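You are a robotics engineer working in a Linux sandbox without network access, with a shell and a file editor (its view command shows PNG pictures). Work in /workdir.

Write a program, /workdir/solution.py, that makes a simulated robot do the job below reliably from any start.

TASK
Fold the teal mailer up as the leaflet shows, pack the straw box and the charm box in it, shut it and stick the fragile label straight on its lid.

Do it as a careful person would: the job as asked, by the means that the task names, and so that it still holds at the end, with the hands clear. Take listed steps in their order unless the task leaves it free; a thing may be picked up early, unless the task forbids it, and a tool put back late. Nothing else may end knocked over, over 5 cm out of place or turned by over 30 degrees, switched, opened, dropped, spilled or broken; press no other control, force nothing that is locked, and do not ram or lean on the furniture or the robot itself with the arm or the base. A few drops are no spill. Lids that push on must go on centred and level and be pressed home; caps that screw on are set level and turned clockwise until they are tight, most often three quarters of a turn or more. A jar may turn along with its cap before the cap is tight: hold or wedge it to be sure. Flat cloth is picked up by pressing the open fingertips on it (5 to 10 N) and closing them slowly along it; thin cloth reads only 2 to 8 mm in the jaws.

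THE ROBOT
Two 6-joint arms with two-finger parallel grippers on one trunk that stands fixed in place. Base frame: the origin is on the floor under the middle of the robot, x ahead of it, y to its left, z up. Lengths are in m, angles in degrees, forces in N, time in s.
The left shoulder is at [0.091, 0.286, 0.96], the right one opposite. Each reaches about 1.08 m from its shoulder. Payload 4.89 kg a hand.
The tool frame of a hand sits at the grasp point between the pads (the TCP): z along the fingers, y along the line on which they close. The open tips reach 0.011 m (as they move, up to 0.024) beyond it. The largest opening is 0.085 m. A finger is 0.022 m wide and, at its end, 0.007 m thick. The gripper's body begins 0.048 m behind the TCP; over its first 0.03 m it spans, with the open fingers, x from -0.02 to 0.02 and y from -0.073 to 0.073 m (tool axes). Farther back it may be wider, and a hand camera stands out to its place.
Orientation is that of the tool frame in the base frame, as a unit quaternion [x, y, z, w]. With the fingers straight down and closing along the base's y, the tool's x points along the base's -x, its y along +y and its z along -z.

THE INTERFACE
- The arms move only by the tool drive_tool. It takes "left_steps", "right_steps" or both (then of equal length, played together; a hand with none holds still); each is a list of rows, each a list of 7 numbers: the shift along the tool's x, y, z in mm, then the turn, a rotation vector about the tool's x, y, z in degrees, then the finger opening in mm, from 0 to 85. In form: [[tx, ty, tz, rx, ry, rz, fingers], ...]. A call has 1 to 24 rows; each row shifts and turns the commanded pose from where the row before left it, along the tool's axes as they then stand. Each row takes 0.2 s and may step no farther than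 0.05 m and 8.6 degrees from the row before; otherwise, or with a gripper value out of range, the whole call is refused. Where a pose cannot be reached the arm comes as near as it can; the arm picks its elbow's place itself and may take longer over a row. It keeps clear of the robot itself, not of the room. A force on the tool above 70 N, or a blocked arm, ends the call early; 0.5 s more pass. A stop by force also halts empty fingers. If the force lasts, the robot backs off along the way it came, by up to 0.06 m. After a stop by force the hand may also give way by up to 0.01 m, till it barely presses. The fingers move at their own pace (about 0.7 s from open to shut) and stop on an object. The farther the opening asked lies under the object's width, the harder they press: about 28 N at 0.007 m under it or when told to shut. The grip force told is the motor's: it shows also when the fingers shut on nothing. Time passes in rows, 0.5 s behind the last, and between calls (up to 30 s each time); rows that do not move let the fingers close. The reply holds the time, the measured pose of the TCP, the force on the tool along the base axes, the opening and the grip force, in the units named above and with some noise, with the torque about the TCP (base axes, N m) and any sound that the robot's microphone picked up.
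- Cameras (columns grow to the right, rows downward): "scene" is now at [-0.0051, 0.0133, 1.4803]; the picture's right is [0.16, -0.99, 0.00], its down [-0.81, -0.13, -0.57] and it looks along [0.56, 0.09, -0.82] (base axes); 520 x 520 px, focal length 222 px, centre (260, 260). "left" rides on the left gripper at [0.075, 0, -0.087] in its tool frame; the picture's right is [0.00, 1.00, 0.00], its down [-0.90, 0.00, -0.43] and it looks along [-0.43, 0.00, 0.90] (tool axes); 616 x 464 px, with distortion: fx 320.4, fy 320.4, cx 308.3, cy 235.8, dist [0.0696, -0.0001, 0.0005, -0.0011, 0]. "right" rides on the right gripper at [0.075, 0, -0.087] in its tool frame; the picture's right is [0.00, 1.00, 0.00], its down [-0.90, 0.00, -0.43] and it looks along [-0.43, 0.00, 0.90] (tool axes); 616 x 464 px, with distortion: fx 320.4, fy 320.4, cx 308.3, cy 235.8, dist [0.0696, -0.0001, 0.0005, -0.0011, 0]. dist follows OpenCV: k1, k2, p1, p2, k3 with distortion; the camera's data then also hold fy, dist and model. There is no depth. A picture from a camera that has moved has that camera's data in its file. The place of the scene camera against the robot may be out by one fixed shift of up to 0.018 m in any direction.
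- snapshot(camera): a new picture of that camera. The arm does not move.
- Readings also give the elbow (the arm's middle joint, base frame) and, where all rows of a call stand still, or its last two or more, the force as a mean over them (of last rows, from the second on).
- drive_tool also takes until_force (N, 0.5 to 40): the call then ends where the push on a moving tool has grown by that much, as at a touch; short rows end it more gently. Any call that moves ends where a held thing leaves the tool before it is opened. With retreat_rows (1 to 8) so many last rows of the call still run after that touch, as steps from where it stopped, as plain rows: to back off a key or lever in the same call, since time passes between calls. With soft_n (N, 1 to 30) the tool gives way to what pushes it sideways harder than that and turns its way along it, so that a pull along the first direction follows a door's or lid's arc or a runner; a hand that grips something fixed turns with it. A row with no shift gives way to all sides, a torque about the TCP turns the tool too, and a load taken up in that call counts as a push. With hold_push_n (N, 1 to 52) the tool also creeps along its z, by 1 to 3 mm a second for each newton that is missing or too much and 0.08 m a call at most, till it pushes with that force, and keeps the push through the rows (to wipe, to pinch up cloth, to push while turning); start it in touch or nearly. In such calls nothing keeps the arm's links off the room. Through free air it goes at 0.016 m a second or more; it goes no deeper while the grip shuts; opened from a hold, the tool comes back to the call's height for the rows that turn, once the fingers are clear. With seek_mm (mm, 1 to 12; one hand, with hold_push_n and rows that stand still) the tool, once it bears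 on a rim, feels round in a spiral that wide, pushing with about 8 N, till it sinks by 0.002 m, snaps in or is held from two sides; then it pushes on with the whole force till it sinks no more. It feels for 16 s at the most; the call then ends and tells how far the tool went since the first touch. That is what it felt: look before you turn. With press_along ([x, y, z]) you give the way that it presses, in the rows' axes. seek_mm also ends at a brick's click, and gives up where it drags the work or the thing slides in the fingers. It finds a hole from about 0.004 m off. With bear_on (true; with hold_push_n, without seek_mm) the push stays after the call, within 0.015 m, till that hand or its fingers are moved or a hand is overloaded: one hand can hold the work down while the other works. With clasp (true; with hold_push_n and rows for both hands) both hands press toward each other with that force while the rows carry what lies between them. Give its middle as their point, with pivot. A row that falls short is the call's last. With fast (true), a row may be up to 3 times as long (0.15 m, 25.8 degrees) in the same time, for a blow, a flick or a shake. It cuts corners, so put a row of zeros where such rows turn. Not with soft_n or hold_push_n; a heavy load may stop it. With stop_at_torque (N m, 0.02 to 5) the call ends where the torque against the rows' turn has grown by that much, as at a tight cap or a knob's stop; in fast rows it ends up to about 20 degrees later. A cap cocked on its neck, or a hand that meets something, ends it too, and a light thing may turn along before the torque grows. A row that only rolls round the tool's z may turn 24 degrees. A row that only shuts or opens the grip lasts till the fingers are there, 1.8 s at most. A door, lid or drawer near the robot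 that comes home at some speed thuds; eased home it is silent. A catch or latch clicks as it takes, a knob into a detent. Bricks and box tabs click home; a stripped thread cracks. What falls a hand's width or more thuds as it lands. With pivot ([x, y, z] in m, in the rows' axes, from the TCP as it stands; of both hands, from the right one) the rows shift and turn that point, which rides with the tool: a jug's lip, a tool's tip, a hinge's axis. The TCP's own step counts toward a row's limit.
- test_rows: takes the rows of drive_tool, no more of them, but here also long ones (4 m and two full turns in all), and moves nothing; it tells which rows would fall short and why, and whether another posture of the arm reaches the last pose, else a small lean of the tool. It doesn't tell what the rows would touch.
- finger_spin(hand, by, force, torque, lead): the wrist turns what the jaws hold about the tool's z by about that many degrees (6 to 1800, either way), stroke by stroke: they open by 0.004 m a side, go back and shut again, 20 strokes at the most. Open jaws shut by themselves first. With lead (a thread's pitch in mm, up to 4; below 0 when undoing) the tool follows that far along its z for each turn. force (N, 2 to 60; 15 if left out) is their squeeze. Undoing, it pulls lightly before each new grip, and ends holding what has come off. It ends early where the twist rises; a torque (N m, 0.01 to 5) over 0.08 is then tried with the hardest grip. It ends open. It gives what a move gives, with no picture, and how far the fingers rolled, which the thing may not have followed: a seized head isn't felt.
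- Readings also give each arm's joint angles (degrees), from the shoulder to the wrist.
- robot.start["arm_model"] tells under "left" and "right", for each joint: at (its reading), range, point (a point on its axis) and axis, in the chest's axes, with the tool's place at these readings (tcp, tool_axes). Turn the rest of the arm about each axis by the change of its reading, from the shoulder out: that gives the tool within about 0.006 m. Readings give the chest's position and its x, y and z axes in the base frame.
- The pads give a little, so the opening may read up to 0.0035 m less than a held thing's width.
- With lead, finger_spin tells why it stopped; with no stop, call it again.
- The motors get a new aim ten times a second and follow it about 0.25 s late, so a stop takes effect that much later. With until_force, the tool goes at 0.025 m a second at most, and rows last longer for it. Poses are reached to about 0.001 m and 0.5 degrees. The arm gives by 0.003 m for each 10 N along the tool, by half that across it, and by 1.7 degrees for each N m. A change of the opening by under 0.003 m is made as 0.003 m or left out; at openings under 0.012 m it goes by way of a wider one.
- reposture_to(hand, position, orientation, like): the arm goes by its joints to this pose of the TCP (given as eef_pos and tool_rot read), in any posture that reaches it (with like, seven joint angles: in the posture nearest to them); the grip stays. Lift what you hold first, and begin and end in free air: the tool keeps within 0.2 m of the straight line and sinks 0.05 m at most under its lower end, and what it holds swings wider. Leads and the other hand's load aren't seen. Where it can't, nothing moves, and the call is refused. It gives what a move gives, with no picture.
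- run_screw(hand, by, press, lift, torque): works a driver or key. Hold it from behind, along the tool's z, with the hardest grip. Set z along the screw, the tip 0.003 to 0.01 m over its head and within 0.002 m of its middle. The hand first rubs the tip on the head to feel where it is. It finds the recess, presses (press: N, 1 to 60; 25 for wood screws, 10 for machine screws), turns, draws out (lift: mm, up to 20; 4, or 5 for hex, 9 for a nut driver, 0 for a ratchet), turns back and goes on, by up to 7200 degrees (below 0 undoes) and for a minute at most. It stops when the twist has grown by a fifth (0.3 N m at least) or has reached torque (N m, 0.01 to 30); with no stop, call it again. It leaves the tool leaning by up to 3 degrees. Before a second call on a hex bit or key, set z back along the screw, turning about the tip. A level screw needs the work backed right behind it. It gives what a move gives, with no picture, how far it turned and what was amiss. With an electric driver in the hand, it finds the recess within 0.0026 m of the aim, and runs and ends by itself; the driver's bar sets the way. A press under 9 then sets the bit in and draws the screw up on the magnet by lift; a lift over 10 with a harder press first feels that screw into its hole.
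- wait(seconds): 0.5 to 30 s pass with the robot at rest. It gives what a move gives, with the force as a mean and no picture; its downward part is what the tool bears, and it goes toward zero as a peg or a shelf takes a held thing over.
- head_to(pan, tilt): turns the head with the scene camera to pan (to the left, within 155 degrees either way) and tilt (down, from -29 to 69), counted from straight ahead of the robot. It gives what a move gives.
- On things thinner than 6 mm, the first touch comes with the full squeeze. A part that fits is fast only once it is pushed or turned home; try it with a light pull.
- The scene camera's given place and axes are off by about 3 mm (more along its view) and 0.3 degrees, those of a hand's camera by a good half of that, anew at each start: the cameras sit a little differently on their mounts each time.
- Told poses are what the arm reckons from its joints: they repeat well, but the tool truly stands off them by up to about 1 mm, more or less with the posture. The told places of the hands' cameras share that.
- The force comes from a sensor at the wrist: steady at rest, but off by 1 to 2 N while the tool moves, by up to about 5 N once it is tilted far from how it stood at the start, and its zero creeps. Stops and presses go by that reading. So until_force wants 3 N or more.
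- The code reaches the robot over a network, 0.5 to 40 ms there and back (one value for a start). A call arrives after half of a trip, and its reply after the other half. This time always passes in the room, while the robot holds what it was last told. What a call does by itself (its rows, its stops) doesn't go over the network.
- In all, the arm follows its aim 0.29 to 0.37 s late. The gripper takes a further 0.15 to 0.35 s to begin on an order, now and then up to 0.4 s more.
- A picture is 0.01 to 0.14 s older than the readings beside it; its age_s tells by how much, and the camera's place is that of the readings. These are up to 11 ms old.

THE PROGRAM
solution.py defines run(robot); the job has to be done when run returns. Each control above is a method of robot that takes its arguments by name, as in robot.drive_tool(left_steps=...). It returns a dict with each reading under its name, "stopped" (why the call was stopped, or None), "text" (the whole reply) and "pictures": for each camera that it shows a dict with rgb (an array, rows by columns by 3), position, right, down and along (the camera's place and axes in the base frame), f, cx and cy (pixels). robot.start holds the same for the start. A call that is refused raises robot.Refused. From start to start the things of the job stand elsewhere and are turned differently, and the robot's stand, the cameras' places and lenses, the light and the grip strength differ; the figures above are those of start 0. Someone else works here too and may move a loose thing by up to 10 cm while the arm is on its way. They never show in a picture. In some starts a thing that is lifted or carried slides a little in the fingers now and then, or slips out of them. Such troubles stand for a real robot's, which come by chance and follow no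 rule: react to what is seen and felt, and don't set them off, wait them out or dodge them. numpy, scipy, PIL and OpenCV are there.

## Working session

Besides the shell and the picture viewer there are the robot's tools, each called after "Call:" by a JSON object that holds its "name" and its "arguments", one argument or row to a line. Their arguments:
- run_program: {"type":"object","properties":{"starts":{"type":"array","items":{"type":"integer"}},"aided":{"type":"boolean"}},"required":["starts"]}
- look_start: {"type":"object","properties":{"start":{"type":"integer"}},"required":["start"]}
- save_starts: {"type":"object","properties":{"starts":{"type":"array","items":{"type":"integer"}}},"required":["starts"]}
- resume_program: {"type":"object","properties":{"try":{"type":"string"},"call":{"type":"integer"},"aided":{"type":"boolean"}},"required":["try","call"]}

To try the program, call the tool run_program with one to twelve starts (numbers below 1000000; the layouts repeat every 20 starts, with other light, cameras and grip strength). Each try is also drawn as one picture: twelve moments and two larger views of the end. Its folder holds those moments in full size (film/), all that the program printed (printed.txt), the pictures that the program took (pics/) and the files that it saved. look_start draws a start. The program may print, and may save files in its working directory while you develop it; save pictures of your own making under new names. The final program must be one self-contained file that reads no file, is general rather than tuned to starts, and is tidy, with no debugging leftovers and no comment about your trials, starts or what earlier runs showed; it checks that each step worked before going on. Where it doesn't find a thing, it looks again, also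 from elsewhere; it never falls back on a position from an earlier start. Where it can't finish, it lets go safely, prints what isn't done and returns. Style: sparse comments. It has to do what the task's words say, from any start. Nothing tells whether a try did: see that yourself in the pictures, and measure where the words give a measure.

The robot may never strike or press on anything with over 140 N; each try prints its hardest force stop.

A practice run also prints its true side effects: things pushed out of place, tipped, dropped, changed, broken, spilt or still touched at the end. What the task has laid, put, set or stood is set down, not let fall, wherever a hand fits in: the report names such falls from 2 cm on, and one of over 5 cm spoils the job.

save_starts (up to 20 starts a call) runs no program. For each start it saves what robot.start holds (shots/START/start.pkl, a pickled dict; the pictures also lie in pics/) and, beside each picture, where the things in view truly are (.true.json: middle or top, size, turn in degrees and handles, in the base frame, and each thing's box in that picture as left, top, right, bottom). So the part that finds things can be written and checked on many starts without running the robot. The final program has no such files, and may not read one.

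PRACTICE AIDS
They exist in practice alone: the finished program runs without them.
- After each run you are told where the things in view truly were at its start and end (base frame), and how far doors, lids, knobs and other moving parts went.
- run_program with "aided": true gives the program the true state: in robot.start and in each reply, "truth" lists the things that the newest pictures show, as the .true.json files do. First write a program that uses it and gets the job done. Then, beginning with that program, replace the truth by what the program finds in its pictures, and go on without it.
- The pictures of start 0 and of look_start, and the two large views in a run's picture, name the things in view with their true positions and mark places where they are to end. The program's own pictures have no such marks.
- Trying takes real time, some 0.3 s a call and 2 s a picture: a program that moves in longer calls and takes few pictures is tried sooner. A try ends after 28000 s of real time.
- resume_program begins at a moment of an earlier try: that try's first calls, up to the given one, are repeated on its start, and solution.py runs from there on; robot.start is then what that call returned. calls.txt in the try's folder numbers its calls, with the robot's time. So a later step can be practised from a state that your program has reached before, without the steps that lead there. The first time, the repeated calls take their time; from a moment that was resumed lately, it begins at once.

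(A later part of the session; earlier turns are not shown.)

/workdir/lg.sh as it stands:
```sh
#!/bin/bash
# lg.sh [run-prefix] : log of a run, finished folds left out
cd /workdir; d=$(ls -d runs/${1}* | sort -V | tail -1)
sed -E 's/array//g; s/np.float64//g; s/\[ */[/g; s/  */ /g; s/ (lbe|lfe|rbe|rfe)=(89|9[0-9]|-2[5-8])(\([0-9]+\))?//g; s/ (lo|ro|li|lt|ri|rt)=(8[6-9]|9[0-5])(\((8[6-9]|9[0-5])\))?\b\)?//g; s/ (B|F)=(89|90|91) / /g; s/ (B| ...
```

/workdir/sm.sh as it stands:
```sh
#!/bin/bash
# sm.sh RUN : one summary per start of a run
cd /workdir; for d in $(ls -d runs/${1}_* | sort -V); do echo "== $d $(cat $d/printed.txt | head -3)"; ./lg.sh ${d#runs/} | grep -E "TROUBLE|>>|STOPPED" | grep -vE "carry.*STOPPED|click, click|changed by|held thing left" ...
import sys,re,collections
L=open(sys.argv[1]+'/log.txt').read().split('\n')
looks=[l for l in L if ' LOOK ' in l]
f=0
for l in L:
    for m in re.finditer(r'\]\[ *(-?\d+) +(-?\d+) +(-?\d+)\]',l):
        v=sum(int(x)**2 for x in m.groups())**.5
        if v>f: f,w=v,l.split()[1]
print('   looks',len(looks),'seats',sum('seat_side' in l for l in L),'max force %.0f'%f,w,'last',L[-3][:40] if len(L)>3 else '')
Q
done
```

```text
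truly, at the end (base frame, m): fragile label middle [0.578, -0.014, 0.806], turned -94.0 degrees; teal mailer right wall top middle [0.573, -0.1, 0.806], turned to 93.2 degrees (shut 90.0, open 0.0); teal mailer left wall top middle [0.585, 0.11, 0.806], turned to 91.5 degrees (shut 90.0, open 0.0); teal mailer right outer wall middle [0.573, -0.103, 0.774], turned to 89.6 degrees (shut 90.0, open 0.0); teal mailer left outer wall middle [0.586, 0.113, 0.774], turned to 89.6 degrees (shut 90.0, open 0.0); teal mailer right lid wing middle [0.574, -0.088, 0.78], turned to 100.3 degrees (shut 90.0, open 0.0); teal mailer right inner wall middle [0.573, -0.096, 0.774], turned to 86.2 degrees (shut 90.0, open 0.0); teal mailer left lid wing middle [0.585, 0.098, 0.78], turned to 99.2 degrees (shut 90.0, open 0.0); teal mailer left inner wall middle [0.585, 0.106, 0.774], turned to 87.8 degrees (shut 90.0, open 0.0); teal mailer lid middle [0.58, 0.005, 0.804], turned to 91.5 degrees (shut 90.0, open 0.0); teal mailer front wall middle [0.513, 0.009, 0.774], turned to 89.4 degrees (shut 90.0, open 0.0); teal mailer tuck flap middle [0.516, 0.009, 0.773], turned to 88.1 degrees (shut 90.0, open 0.0); teal mailer back wall middle [0.645, 0.001, 0.774], turned to 90.6 degrees (shut 90.0, open 0.0); label feeder middle [0.728, -0.37, 0.777], turned -106.0 degrees
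truly, parts that move: teal mailer right inner wall turns from 90 (shut) to 0 (open) degrees: 0 at the start, 0 to 109.4 on the way, 86.2 at the end; teal mailer right wall top turns from 90 (shut) to 0 (open) degrees: 0 at the start, -0.3 to 98.2 on the way, 93.2 at the end; teal mailer right front ear turns from 90 (shut) to 0 (open) degrees: -0 at the start, -12.8 to 164 on the way, 89.6 at the end; teal mailer right outer wall turns from 90 (shut) to 0 (open) degrees: 0 at the start, -0.1 to 90.6 on the way, 89.6 at the end; teal mailer left front ear turns from 90 (shut) to 0 (open) degrees: -0 at the start, -12.8 to 166.3 on the way, 89.6 at the end; teal mailer right back ear turns from 90 (shut) to 0 (open) degrees: 0 at the start, -61.1 to 168.6 on the way, 89.6 at the end; teal mailer front wall turns from 90 (shut) to 0 (open) degrees: 0 at the start, 0 to 141.1 on the way, 89.4 at the end; teal mailer left inner wall turns from 90 (shut) to 0 (open) degrees: 0 at the start, 0 to 109.8 on the way, 87.8 at the end

start 120: the program ran to its end; ended at 688 s after 339 calls; force stops 0; side effects: none; picture: runs/099_start120/film.png
truly, at the start (base frame, m): teal mailer middle [0.733, 0.076, 0.741], turned -67.0 degrees; straw box middle [0.725, 0.464, 0.749], turned -110.0 degrees; teal mailer inside top [0.737, 0.077, 0.743], turned -67.0 degrees; charm box middle [0.823, 0.427, 0.75], turned -103.0 degrees; fragile label middle [0.782, -0.246, 0.815], turned -106.0 degrees; teal mailer right front ear middle [0.695, -0.087, 0.741], turned to -0.0 degrees (shut 90.0, open 0.0); teal mailer left inner wall middle [0.651, 0.271, 0.741], turned to 0.0 degrees (shut 90.0, open 0.0); teal mailer left wall top middle [0.665, 0.239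, 0.741], turned to 0.0 degrees (shut 90.0, open 0.0); teal mailer front wall middle [0.642, 0.037, 0.741], turned to 0.0 degrees (shut 90.0, open 0.0); teal mailer left outer wall middle [0.679, 0.206, 0.741], turned to 0.0 degrees (shut 90.0, open 0.0); teal mailer left back ear middle [0.771, 0.238, 0.741], turned to 0.0 degrees (shut 90.0, open 0.0); teal mailer right outer wall middle [0.787, -0.055, 0.741], turned to 0.0 degrees (shut 90.0, open 0.0); teal mailer right wall top middle [0.801, -0.088, 0.741], turned to 0.0 degrees (shut 90.0, open 0.0); label feeder middle [0.819, -0.257, 0.777], turned -106.0 degrees; teal mailer right inner wall middle [0.815, -0.12, 0.741], turned to 0.0 degrees (shut 90.0, open 0.0); teal mailer left lid wing middle [0.869, 0.264, 0.741], turned to 0.0 degrees (shut 90.0, open 0.0)
truly, at the end (base frame, m): fragile label middle [0.669, 0.106, 0.806], turned -90.0 degrees; teal mailer right wall top middle [0.672, 0.019, 0.806], turned to 92.4 degrees (shut 90.0, open 0.0); teal mailer left wall top middle [0.668, 0.23, 0.806], turned to 92.7 degrees (shut 90.0, open 0.0); teal mailer right outer wall middle [0.672, 0.016, 0.774], turned to 89.6 degrees (shut 90.0, open 0.0); teal mailer left outer wall middle [0.668, 0.233, 0.774], turned to 89.6 degrees (shut 90.0, open 0.0); teal mailer right lid wing middle [0.672, 0.031, 0.78], turned to 99.2 degrees (shut 90.0, open 0.0); teal mailer right inner wall middle [0.672, 0.023, 0.774], turned to 87.0 degrees (shut 90.0, open 0.0); teal mailer left lid wing middle [0.669, 0.218, 0.78], turned to 99.1 degrees (shut 90.0, open 0.0); teal mailer left inner wall middle [0.668, 0.226, 0.774], turned to 86.7 degrees (shut 90.0, open 0.0); teal mailer lid middle [0.671, 0.124, 0.804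], turned to 91.5 degrees (shut 90.0, open 0.0); teal mailer front wall middle [0.603, 0.123, 0.774], turned to 89.5 degrees (shut 90.0, open 0.0); teal mailer tuck flap middle [0.606, 0.123, 0.773], turned to 88.1 degrees (shut 90.0, open 0.0); teal mailer back wall middle [0.736, 0.126, 0.774], turned to 90.6 degrees (shut 90.0, open 0.0); label feeder middle [0.819, -0.257, 0.777], turned -106.0 degrees
truly, parts that move: teal mailer right front ear turns from 90 (shut) to 0 (open) degrees: -0 at the start, -7.7 to 164.5 on the way, 89.6 at the end; teal mailer left inner wall turns from 90 (shut) to 0 (open) degrees: 0 at the start, 0 to 110.1 on the way, 86.7 at the end; teal mailer left wall top turns from 90 (shut) to 0 (open) degrees: 0 at the start, 0 to 98.8 on the way, 92.7 at the end; teal mailer front wall turns from 90 (shut) to 0 (open) degrees: 0 at the start, 0 to 138.6 on the way, 89.5 at the end; teal mailer left outer wall turns from 90 (shut) to 0 (open) degrees: 0 at the start, -0.1 to 90.5 on the way, 89.6 at the end; teal mailer left back ear turns from 90 (shut) to 0 (open) degrees: 0 at the start, -62.1 to 165.3 on the way, 89.6 at the end; teal mailer right outer wall turns from 90 (shut) to 0 (open) degrees: 0 at the start, -0.1 to 90.6 on the way, 89.6 at the end; teal mailer right wall top turns from 90 (shut) to 0 (open) degrees: 0 at the start, -0.3 to 98.9 on the way, 92.4 at the end

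start 121: the program ran to its end; ended at 692 s after 337 calls; force stops 0; side effects: none; picture: runs/099_start121/film.png
truly, at the start (base frame, m): teal mailer middle [0.563, 0.028, 0.741], turned -76.0 degrees; straw box middle [0.581, 0.426, 0.749], turned -95.0 degrees; teal mailer inside top [0.566, 0.029, 0.743], turned -76.0 degrees; charm box middle [0.663, 0.394, 0.75], turned -95.0 degrees; fragile label middle [0.637, -0.301, 0.815], turned -88.0 degrees; teal mailer right outer wall middle [0.597, -0.108, 0.741], turned to 0.0 degrees (shut 90.0, open 0.0); teal mailer right wall top middle [0.606, -0.143, 0.741], turned to 0.0 degrees (shut 90.0, open 0.0); teal mailer right back ear middle [0.69, -0.078, 0.741], turned to 0.0 degrees (shut 90.0, open 0.0); teal mailer right inner wall middle [0.615, -0.177, 0.741], turned to 0.0 degrees (shut 90.0, open 0.0); teal mailer right front ear middle [0.501, -0.126, 0.741], turned to -0.0 degrees (shut 90.0, open 0.0); label feeder middle [0.674, -0.3, 0.777], turned -88.0 degrees; teal mailer back wall middle [0.659, 0.053, 0.741], turned to -0.0 degrees (shut 90.0, open 0.0); teal mailer right lid wing middle [0.784, -0.041, 0.741], turned to 0.0 degrees (shut 90.0, open 0.0); teal mailer front wall middle [0.467, 0.004, 0.741], turned to 0.0 degrees (shut 90.0, open 0.0); teal t-shirt middle [0.803, 0.589, 0.772], its own corners (two of the hem, then the upper outer ends) [[0.724, 0.585, 0.741], [0.796, 0.593, 0.741], [0.852, 0.491, 0.741], [0.748, 0.666, 0.741]], the middle of its top edge [0.887, 0.566, 0.745], 20% lying open; teal mailer lid middle [0.753, 0.077, 0.741], turned to 0.0 degrees (shut 90.0, open 0.0)
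truly, at the end (base frame, m): fragile label middle [0.527, 0.044, 0.806], turned -90.0 degrees; teal mailer right wall top middle [0.527, -0.043, 0.806], turned to 93.2 degrees (shut 90.0, open 0.0); teal mailer left wall top middle [0.526, 0.167, 0.806], turned to 91.7 degrees (shut 90.0, open 0.0); teal mailer right outer wall middle [0.527, -0.046, 0.774], turned to 89.6 degrees (shut 90.0, open 0.0); teal mailer left outer wall middle [0.526, 0.171, 0.774], turned to 89.6 degrees (shut 90.0, open 0.0); teal mailer right lid wing middle [0.527, -0.031, 0.78], turned to 99.2 degrees (shut 90.0, open 0.0); teal mailer right inner wall middle [0.527, -0.039, 0.774], turned to 86.2 degrees (shut 90.0, open 0.0); teal mailer left lid wing middle [0.527, 0.155, 0.78], turned to 98.7 degrees (shut 90.0, open 0.0); teal mailer left inner wall middle [0.526, 0.163, 0.774], turned to 87.7 degrees (shut 90.0, open 0.0); teal mailer lid middle [0.528, 0.062, 0.804], turned to 91.5 degrees (shut 90.0, open 0.0); teal mailer front wall middle [0.46, 0.062, 0.774], turned to 89.5 degrees (shut 90.0, open 0.0); teal mailer tuck flap middle [0.463, 0.062, 0.773], turned to 88.1 degrees (shut 90.0, open 0.0); teal mailer back wall middle [0.593, 0.062, 0.774], turned to 90.6 degrees (shut 90.0, open 0.0); label feeder middle [0.674, -0.3, 0.777], turned -88.0 degrees
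truly, parts that move: teal mailer right outer wall turns from 90 (shut) to 0 (open) degrees: 0 at the start, -0.1 to 90.6 on the way, 89.6 at the end; teal mailer right wall top turns from 90 (shut) to 0 (open) degrees: 0 at the start, -0.3 to 98.5 on the way, 93.2 at the end; teal mailer right back ear turns from 90 (shut) to 0 (open) degrees: 0 at the start, -63.4 to 166.6 on the way, 89.6 at the end; teal mailer right inner wall turns from 90 (shut) to 0 (open) degrees: 0 at the start, 0 to 109.6 on the way, 86.2 at the end; teal mailer right front ear turns from 90 (shut) to 0 (open) degrees: -0 at the start, -8.1 to 165 on the way, 89.6 at the end; teal mailer back wall turns from 90 (shut) to 0 (open) degrees: -0 at the start, -0 to 157.8 on the way, 90.6 at the end; teal mailer right lid wing turns from 90 (shut) to 0 (open) degrees: 0 at the start, 0 to 168.3 on the way, 99.2 at the end; teal mailer front wall turns from 90 (shut) to 0 (open) degrees: 0 at the start, 0 to 138.8 on the way, 89.5 at the end

start 122: the program ran to its end; ended at 691 s after 335 calls; force stops 0; side effects: none; picture: runs/099_start122/film.png
truly, at the start (base frame, m): teal mailer middle [0.711, 0.033, 0.741], turned -53.0 degrees; straw box middle [0.717, 0.427, 0.749], turned -75.0 degrees; teal mailer inside top [0.714, 0.035, 0.743], turned -53.0 degrees; charm box middle [0.816, 0.376, 0.75], turned -94.0 degrees; fragile label middle [0.786, -0.31, 0.815], turned -91.0 degrees; teal mailer right front ear middle [0.714, -0.134, 0.741], turned to -0.0 degrees (shut 90.0, open 0.0); teal mailer front wall middle [0.632, -0.027, 0.741], turned to 0.0 degrees (shut 90.0, open 0.0); teal mailer right outer wall middle [0.796, -0.08, 0.741], turned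 to 0.0 degrees (shut 90.0, open 0.0); teal mailer right wall top middle [0.817, -0.109, 0.741], turned to 0.0 degrees (shut 90.0, open 0.0); label feeder middle [0.824, -0.311, 0.777], turned -91.0 degrees; teal mailer left front ear middle [0.552, 0.082, 0.741], turned to -0.0 degrees (shut 90.0, open 0.0); teal mailer right inner wall middle [0.838, -0.137, 0.741], turned to 0.0 degrees (shut 90.0, open 0.0); teal mailer left outer wall middle [0.627, 0.146, 0.741], turned to 0.0 degrees (shut 90.0, open 0.0); teal mailer right back ear middle [0.87, -0.017, 0.741], turned to 0.0 degrees (shut 90.0, open 0.0); teal mailer left inner wall middle [0.584, 0.203, 0.741], turned to 0.0 degrees (shut 90.0, open 0.0); teal mailer back wall middle [0.791, 0.092, 0.741], turned to -0.0 degrees (shut 90.0, open 0.0)
truly, at the end (base frame, m): fragile label middle [0.665, 0.037, 0.806], turned -87.0 degrees; teal mailer left wall top middle [0.657, 0.16, 0.806], turned to 92.3 degrees (shut 90.0, open 0.0); teal mailer right wall top middle [0.67, -0.05, 0.806], turned to 93.3 degrees (shut 90.0, open 0.0); teal mailer left outer wall middle [0.656, 0.163, 0.774], turned to 89.6 degrees (shut 90.0, open 0.0); teal mailer right outer wall middle [0.671, -0.053, 0.774], turned to 89.6 degrees (shut 90.0, open 0.0); teal mailer left lid wing middle [0.658, 0.148, 0.78], turned to 98.6 degrees (shut 90.0, open 0.0); teal mailer left inner wall middle [0.657, 0.156, 0.774], turned to 87.0 degrees (shut 90.0, open 0.0); teal mailer right lid wing middle [0.67, -0.038, 0.78], turned to 99.2 degrees (shut 90.0, open 0.0); teal mailer right inner wall middle [0.67, -0.046, 0.774], turned to 86.1 degrees (shut 90.0, open 0.0); teal mailer lid middle [0.664, 0.055, 0.804], turned to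 91.5 degrees (shut 90.0, open 0.0); teal mailer front wall middle [0.597, 0.051, 0.774], turned to 89.5 degrees (shut 90.0, open 0.0); teal mailer tuck flap middle [0.6, 0.051, 0.773], turned to 88.1 degrees (shut 90.0, open 0.0); teal mailer back wall middle [0.73, 0.059, 0.774], turned to 90.6 degrees (shut 90.0, open 0.0); label feeder middle [0.824, -0.311, 0.777], turned -91.0 degrees
truly, parts that move: teal mailer right front ear turns from 90 (shut) to 0 (open) degrees: -0 at the start, -7.7 to 164.2 on the way, 89.6 at the end; teal mailer front wall turns from 90 (shut) to 0 (open) degrees: 0 at the start, 0 to 138.6 on the way, 89.5 at the end; teal mailer right outer wall turns from 90 (shut) to 0 (open) degrees: 0 at the start, 0 to 90.5 on the way, 89.6 at the end; teal mailer right wall top turns from 90 (shut) to 0 (open) degrees: 0 at the start, -0.2 to 98.7 on the way, 93.3 at the end; teal mailer left front ear turns from 90 (shut) to 0 (open) degrees: -0 at the start, -7.7 to 164 on the way, 89.6 at the end; teal mailer right inner wall turns from 90 (shut) to 0 (open) degrees: 0 at the start, 0 to 109.3 on the way, 86.1 at the end; teal mailer left outer wall turns from 90 (shut) to 0 (open) degrees: 0 at the start, -0.1 to 90.6 on the way, 89.6 at the end; teal mailer right back ear turns from 90 (shut) to 0 (open) degrees: 0 at the start, -56.1 to 166 on the way, 89.6 at the end

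start 123: the program ran to its end; ended at 678 s after 335 calls; force stops 0; side effects: none; picture: runs/099_start123/film.png
truly, at the start (base frame, m): teal mailer middle [0.591, 0.001, 0.741], turned -119.0 degrees; straw box middle [0.566, 0.287, 0.749], turned -103.0 degrees; teal mailer inside top [0.594, -0.001, 0.743], turned -119.0 degrees; charm box middle [0.653, 0.298, 0.75], turned -100.0 degrees; fragile label middle [0.638, -0.398, 0.815], turned -97.0 degrees; teal mailer right back ear middle [0.612, -0.164, 0.741], turned to 0.0 degrees (shut 90.0, open 0.0); teal mailer left inner wall middle [0.693, 0.187, 0.741], turned to 0.0 degrees (shut 90.0, open 0.0); teal mailer right outer wall middle [0.523, -0.122, 0.741], turned to 0.0 degrees (shut 90.0, open 0.0); teal mailer left wall top middle [0.676, 0.156, 0.741], turned to 0.0 degrees (shut 90.0, open 0.0); teal mailer right wall top middle [0.506, -0.154, 0.741], turned to 0.0 degrees (shut 90.0, open 0.0); teal mailer right inner wall middle [0.489, -0.185, 0.741], turned to 0.0 degrees (shut 90.0, open 0.0); teal mailer left outer wall middle [0.658, 0.125, 0.741], turned to 0.0 degrees (shut 90.0, open 0.0); teal mailer right lid wing middle [0.706, -0.2, 0.741], turned to 0.0 degrees (shut 90.0, open 0.0); teal mailer left front ear middle [0.57, 0.167, 0.741], turned to -0.0 degrees (shut 90.0, open 0.0); teal mailer back wall middle [0.678, -0.046, 0.741], turned to -0.0 degrees (shut 90.0, open 0.0); teal mailer right front ear middle [0.44, -0.07, 0.741], turned to -0.0 degrees (shut 90.0, open 0.0)
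truly, at the end (base frame, m): fragile label middle [0.516, -0.076, 0.806], turned -89.0 degrees; teal mailer right wall top middle [0.52, -0.163, 0.806], turned to 93.1 degrees (shut 90.0, open 0.0); teal mailer left wall top middle [0.512, 0.047, 0.806], turned to 92.2 degrees (shut 90.0, open 0.0); teal mailer right outer wall middle [0.52, -0.166, 0.774], turned to 89.6 degrees (shut 90.0, open 0.0); teal mailer right lid wing middle [0.52, -0.151, 0.78], turned to 97.8 degrees (shut 90.0, open 0.0); teal mailer left outer wall middle [0.512, 0.051, 0.774], turned to 89.6 degrees (shut 90.0, open 0.0); teal mailer right inner wall middle [0.52, -0.159, 0.774], turned to 86.3 degrees (shut 90.0, open 0.0); teal mailer left lid wing middle [0.513, 0.036, 0.78], turned to 98.5 degrees (shut 90.0, open 0.0); teal mailer left inner wall middle [0.513, 0.044, 0.774], turned to 87.2 degrees (shut 90.0, open 0.0); teal mailer lid middle [0.517, -0.058, 0.804], turned to 91.5 degrees (shut 90.0, open 0.0); teal mailer front wall middle [0.45, -0.06, 0.774], turned to 89.4 degrees (shut 90.0, open 0.0); teal mailer tuck flap middle [0.453, -0.06, 0.773], turned to 88.1 degrees (shut 90.0, open 0.0); teal mailer back wall middle [0.582, -0.055, 0.774], turned to 90.6 degrees (shut 90.0, open 0.0); label feeder middle [0.676, -0.402, 0.777], turned -97.0 degrees
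truly, parts that move: teal mailer right back ear turns from 90 (shut) to 0 (open) degrees: 0 at the start, -59.5 to 163.6 on the way, 89.6 at the end; teal mailer left inner wall turns from 90 (shut) to 0 (open) degrees: 0 at the start, 0 to 110.2 on the way, 87.2 at the end; teal mailer right outer wall turns from 90 (shut) to 0 (open) degrees: 0 at the start, -0.1 to 90.5 on the way, 89.6 at the end; teal mailer left wall top turns from 90 (shut) to 0 (open) degrees: 0 at the start, 0 to 97.9 on the way, 92.2 at the end; teal mailer right wall top turns from 90 (shut) to 0 (open) degrees: 0 at the start, -0.3 to 98.5 on the way, 93.1 at the end; teal mailer right inner wall turns from 90 (shut) to 0 (open) degrees: 0 at the start, 0 to 110.6 on the way, 86.3 at the end; teal mailer left outer wall turns from 90 (shut) to 0 (open) degrees: 0 at the start, -0.1 to 90.5 on the way, 89.6 at the end; teal mailer right lid wing turns from 90 (shut) to 0 (open) degrees: 0 at the start, 0 to 166.4 on the way, 97.8 at the end

start 124: the program ran to its end; ended at 693 s after 339 calls; force stops 0; side effects: none; picture: runs/099_start124/film.png
truly, at the start (base frame, m): teal mailer middle [0.634, 0.023, 0.741], turned -63.0 degrees; straw box middle [0.635, 0.314, 0.749], turned -94.0 degrees; teal mailer inside top [0.637, 0.025, 0.743], turned -63.0 degrees; charm box middle [0.715, 0.318, 0.75], turned -95.0 degrees; fragile label middle [0.678, -0.409, 0.815], turned -104.0 degrees; teal mailer left inner wall middle [0.536, 0.211, 0.741], turned to 0.0 degrees (shut 90.0, open 0.0); teal mailer right front ear middle [0.609, -0.142, 0.741], turned to -0.0 degrees (shut 90.0, open 0.0); teal mailer left wall top middle [0.552, 0.18, 0.741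], turned to 0.0 degrees (shut 90.0, open 0.0); teal mailer left outer wall middle [0.569, 0.148, 0.741], turned to 0.0 degrees (shut 90.0, open 0.0); teal mailer left front ear middle [0.485, 0.098, 0.741], turned to -0.0 degrees (shut 90.0, open 0.0); teal mailer right wall top middle [0.715, -0.134, 0.741], turned to 0.0 degrees (shut 90.0, open 0.0); teal mailer right inner wall middle [0.731, -0.165, 0.741], turned to 0.0 degrees (shut 90.0, open 0.0); teal mailer right outer wall middle [0.699, -0.102, 0.741], turned to 0.0 degrees (shut 90.0, open 0.0); teal mailer left back ear middle [0.658, 0.188, 0.741], turned to 0.0 degrees (shut 90.0, open 0.0); label feeder middle [0.715, -0.418, 0.777], turned -104.0 degrees; teal mailer front wall middle [0.546, -0.022, 0.741], turned to 0.0 degrees (shut 90.0, open 0.0)
truly, at the end (base frame, m): fragile label middle [0.577, -0.061, 0.806], turned -87.0 degrees; teal mailer right wall top middle [0.582, -0.146, 0.806], turned to 93.3 degrees (shut 90.0, open 0.0); teal mailer left wall top middle [0.568, 0.064, 0.806], turned to 92.4 degrees (shut 90.0, open 0.0); teal mailer right outer wall middle [0.582, -0.149, 0.774], turned to 89.6 degrees (shut 90.0, open 0.0); teal mailer left outer wall middle [0.568, 0.067, 0.774], turned to 89.6 degrees (shut 90.0, open 0.0); teal mailer right lid wing middle [0.582, -0.134, 0.78], turned to 98.8 degrees (shut 90.0, open 0.0); teal mailer right inner wall middle [0.582, -0.142, 0.774], turned to 86.1 degrees (shut 90.0, open 0.0); teal mailer left lid wing middle [0.569, 0.052, 0.78], turned to 98.4 degrees (shut 90.0, open 0.0); teal mailer left inner wall middle [0.568, 0.06, 0.774], turned to 86.9 degrees (shut 90.0, open 0.0); teal mailer lid middle [0.576, -0.041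, 0.804], turned to 91.5 degrees (shut 90.0, open 0.0); teal mailer front wall middle [0.508, -0.045, 0.774], turned to 89.4 degrees (shut 90.0, open 0.0); teal mailer tuck flap middle [0.512, -0.045, 0.773], turned to 88.1 degrees (shut 90.0, open 0.0); teal mailer back wall middle [0.641, -0.036, 0.774], turned to 90.6 degrees (shut 90.0, open 0.0); label feeder middle [0.715, -0.418, 0.777], turned -104.0 degrees
truly, parts that move: teal mailer left inner wall turns from 90 (shut) to 0 (open) degrees: 0 at the start, -0.1 to 113 on the way, 86.9 at the end; teal mailer right front ear turns from 90 (shut) to 0 (open) degrees: -0 at the start, -8.2 to 164.3 on the way, 89.6 at the end; teal mailer left wall top turns from 90 (shut) to 0 (open) degrees: 0 at the start, 0 to 94.6 on the way, 92.4 at the end; teal mailer left outer wall turns from 90 (shut) to 0 (open) degrees: 0 at the start, -0.1 to 90.5 on the way, 89.6 at the end; teal mailer left front ear turns from 90 (shut) to 0 (open) degrees: -0 at the start, -8.2 to 163.8 on the way, 89.6 at the end; teal mailer right wall top turns from 90 (shut) to 0 (open) degrees: 0 at the start, -0.3 to 98.8 on the way, 93.3 at the end; teal mailer right inner wall turns from 90 (shut) to 0 (open) degrees: 0 at the start, 0 to 110.8 on the way, 86.1 at the end; teal mailer right outer wall turns from 90 (shut) to 0 (open) degrees: 0 at the start, -0.1 to 90.5 on the way, 89.6 at the end

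start 125: the program ran to its end; ended at 687 s after 336 calls; force stops 0; side effects: none; picture: runs/099_start125/film.png
truly, at the start (base frame, m): teal mailer middle [0.706, 0.031, 0.741], turned -64.0 degrees; straw box middle [0.68, 0.402, 0.749], turned -81.0 degrees; teal mailer inside top [0.71, 0.033, 0.743], turned -64.0 degrees; charm box middle [0.793, 0.376, 0.75], turned -118.0 degrees; fragile label middle [0.747, -0.333, 0.815], turned -86.0 degrees; teal mailer right front ear middle [0.677, -0.133, 0.741], turned to -0.0 degrees (shut 90.0, open 0.0); teal mailer front wall middle [0.617, -0.012, 0.741], turned to 0.0 degrees (shut 90.0, open 0.0); teal mailer left inner wall middle [0.613, 0.222, 0.741], turned to 0.0 degrees (shut 90.0, open 0.0); teal mailer right outer wall middle [0.768, -0.096, 0.741], turned to 0.0 degrees (shut 90.0, open 0.0); teal mailer right wall top middle [0.783, -0.128, 0.741], turned to 0.0 degrees (shut 90.0, open 0.0); teal mailer left wall top middle [0.629, 0.19, 0.741], turned to 0.0 degrees (shut 90.0, open 0.0); teal mailer right inner wall middle [0.799, -0.16, 0.741], turned to 0.0 degrees (shut 90.0, open 0.0); label feeder middle [0.785, -0.33, 0.777], turned -86.0 degrees; teal mailer left outer wall middle [0.644, 0.158, 0.741], turned to 0.0 degrees (shut 90.0, open 0.0); teal mailer left front ear middle [0.559, 0.11, 0.741], turned to -0.0 degrees (shut 90.0, open 0.0); teal mailer left back ear middle [0.735, 0.195, 0.741], turned to 0.0 degrees (shut 90.0, open 0.0)
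truly, at the end (base frame, m): fragile label middle [0.624, 0.026, 0.806], turned -90.0 degrees; teal mailer right wall top middle [0.626, -0.061, 0.806], turned to 93.2 degrees (shut 90.0, open 0.0); teal mailer left wall top middle [0.622, 0.149, 0.806], turned to 91.4 degrees (shut 90.0, open 0.0); teal mailer right outer wall middle [0.626, -0.065, 0.774], turned to 89.6 degrees (shut 90.0, open 0.0); teal mailer left outer wall middle [0.622, 0.152, 0.774], turned to 89.6 degrees (shut 90.0, open 0.0); teal mailer right lid wing middle [0.626, -0.049, 0.78], turned to 99.0 degrees (shut 90.0, open 0.0); teal mailer right inner wall middle [0.626, -0.058, 0.774], turned to 86.2 degrees (shut 90.0, open 0.0); teal mailer left lid wing middle [0.623, 0.137, 0.78], turned to 99.8 degrees (shut 90.0, open 0.0); teal mailer left inner wall middle [0.622, 0.145, 0.774], turned to 88.0 degrees (shut 90.0, open 0.0); teal mailer lid middle [0.625, 0.044, 0.804], turned to 91.5 degrees (shut 90.0, open 0.0); teal mailer front wall middle [0.557, 0.043, 0.774], turned to 89.4 degrees (shut 90.0, open 0.0); teal mailer tuck flap middle [0.561, 0.043, 0.773], turned to 88.1 degrees (shut 90.0, open 0.0); teal mailer back wall middle [0.69, 0.045, 0.774], turned to 90.6 degrees (shut 90.0, open 0.0); label feeder middle [0.785, -0.33, 0.777], turned -86.0 degrees
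truly, parts that move: teal mailer right front ear turns from 90 (shut) to 0 (open) degrees: -0 at the start, -9.4 to 162.1 on the way, 89.6 at the end; teal mailer front wall turns from 90 (shut) to 0 (open) degrees: 0 at the start, 0 to 139.4 on the way, 89.4 at the end; teal mailer left inner wall turns from 90 (shut) to 0 (open) degrees: 0 at the start, 0 to 110.1 on the way, 88 at the end; teal mailer right outer wall turns from 90 (shut) to 0 (open) degrees: 0 at the start, -0.2 to 90.6 on the way, 89.6 at the end; teal mailer right wall top turns from 90 (shut) to 0 (open) degrees: 0 at the start, -0.3 to 98.2 on the way, 93.2 at the end; teal mailer left wall top turns from 90 (shut) to 0 (open) degrees: 0 at the start, 0 to 94.1 on the way, 91.4 at the end; teal mailer right inner wall turns from 90 (shut) to 0 (open) degrees: 0 at the start, 0 to 106.7 on the way, 86.2 at the end; teal mailer left outer wall turns from 90 (shut) to 0 (open) degrees: 0 at the start, -0.1 to 90.6 on the way, 89.6 at the end
```

```bash
cd /workdir; sed -i 's/TROUBLE|>>|STOPPED|RESYNC/TROUBLE|>>|STOPPED/' sm.sh; ./sm.sh 099 | cut -c1-170; for d in runs/099_*; do ./lg.sh ${d#runs/} | grep -m2 raise_back | tail -1 | cut -c1-120; done
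```

```text
== runs/099_start113 
   looks 27 seats 8 max force 32 fold_back:1001 last #364 LOOK label_on_lid:1529 moved [-0.1 
== runs/099_start114 
   looks 25 seats 9 max force 31 fold_back:1001 last #331 LOOK label_on_lid:1529 moved [1.3 0
== runs/099_start116 
   looks 25 seats 8 max force 29 fold_back:1001 last #335 LOOK label_on_lid:1529 moved [-1.9 
== runs/099_start117 
   looks 25 seats 9 max force 30 fold_back:1001 last #349 LOOK label_on_lid:1529 moved [1.8 0
== runs/099_start118 
   looks 25 seats 8 max force 29 fold_back:1001 last #332 LOOK label_on_lid:1529 moved [-0.3 
== runs/099_start119 
   looks 25 seats 9 max force 28 fold_back:1001 last #338 LOOK label_on_lid:1529 moved [-1.2 
== runs/099_start120 
   looks 25 seats 8 max force 32 fold_back:1001 last #339 LOOK label_on_lid:1529 moved [0.1 0
== runs/099_start121 
   looks 25 seats 12 max force 38 fold_back:1001 last #337 LOOK label_on_lid:1529 moved [0.1 0
== runs/099_start122 
   looks 25 seats 8 max force 29 fold_back:1001 last #335 LOOK label_on_lid:1529 moved [0.7 0
== runs/099_start123 
   looks 25 seats 10 max force 33 fold_back:1001 last #335 LOOK label_on_lid:1529 moved [1.  1
== runs/099_start124 
   looks 26 seats 9 max force 32 fold_back:1001 last #339 LOOK label_on_lid:1529 moved [-0.1 
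== runs/099_start125 
   looks 25 seats 11 max force 30 fold_back:1001 last #336 LOOK label_on_lid:1529 moved [1.2 1
#72 raise_back:961 | l[-81 290 51][-2 1 -1] w0.0/16 r[75 -45 10][1 -3 21] w19.9/0 | [1 -1 1] B=26
#52 raise_back:961 | l[-80 293 43][0 0 0] w0.0/18 r[73 -45 9][-2 -1 21] w20.0/1 | [0 0 0] B=26
#54 raise_back:961 | l[-82 292 48][1 3 1] w0.0/17 r[74 -46 10][-1 -1 17] w20.1/0 | [-1 -1 1] B=25
#54 raise_back:961 | l[-82 294 43][0 1 0] w0.0/34 r[73 -47 10][2 -3 19] w19.9/0 | [-1 0 1] -1 t0 B=25
#53 raise_back:961 | l[-83 292 50][0 -2 1] w0.0/18 r[75 -46 10][0 -2 21] w20.0/0 | [0 -1 1] B=25
#56 raise_back:961 | l[-80 290 54][1 0 0] w0.0/16 r[74 -46 10][0 -1 17] w20.0/0 | [0 -1 1] B=25
#55 raise_back:961 | l[-84 295 44][-2 -2 -1] w0.0/20 r[75 -46 10][-2 -1 15] w20.1/1 | [1 0 1] B=25
#53 raise_back:961 | l[-81 293 43][2 0 -1] w0.0/20 r[73 -46 10][-1 -3 20] w20.3/1 | [0 1 1] B=25
#53 raise_back:961 | l[-80 293 47][0 0 1] w0.0/20 r[75 -45 10][-2 -2 18] w20.0/0 | [-1 0 1] B=25
#52 raise_back:961 | l[-81 294 45][-2 2 0] w0.0/23 r[75 -46 10][-1 0 20] w20.1/0 | [0 0 1] B=25
#52 raise_back:961 | l[-81 292 49][-1 -1 1] w0.0/25 r[74 -45 10][-1 -1 19] w19.9/0 | [1 1 1] B=25
#54 raise_back:961 | l[-81 292 48][-1 0 2] w0.0/18 r[73 -47 10][0 1 20] w20.0/0 | [0 -1 1] B=25
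```

```bash
cd /workdir && cat build.sh && ./build.sh src/[a-h]_*.py && wc -l solution.py && awk 'length>120' solution.py | wc -l && grep -n "open(\|pickle\|truth\|imwrite\|trace" solution.py | head
```

```text
#!/bin/bash
cd /workdir; cat "$@" > solution.py; mkdir -p /tmp/imp; cd /tmp/imp; python3 -c "
import runpy,dis,builtins,types
g=runpy.run_path('/workdir/solution.py')
def walk(c):
    for i in dis.get_instructions(c):
        if i.opname=='LOAD_GLOBAL' and i.argval not in g and not hasattr(builtins,i.argval): print('UNDEFINED',i.argval,'in',c.co_name)
    for k in c.co_consts:
        if isinstance(k,types.CodeType): walk(k)
walk(compile(open('/workdir/solution.py').read(),'s','exec'))"
1678 solution.py
0
1624:def lid_stands_open(job):
1638:        if not lid_stands_open(job) and not trouble:
```

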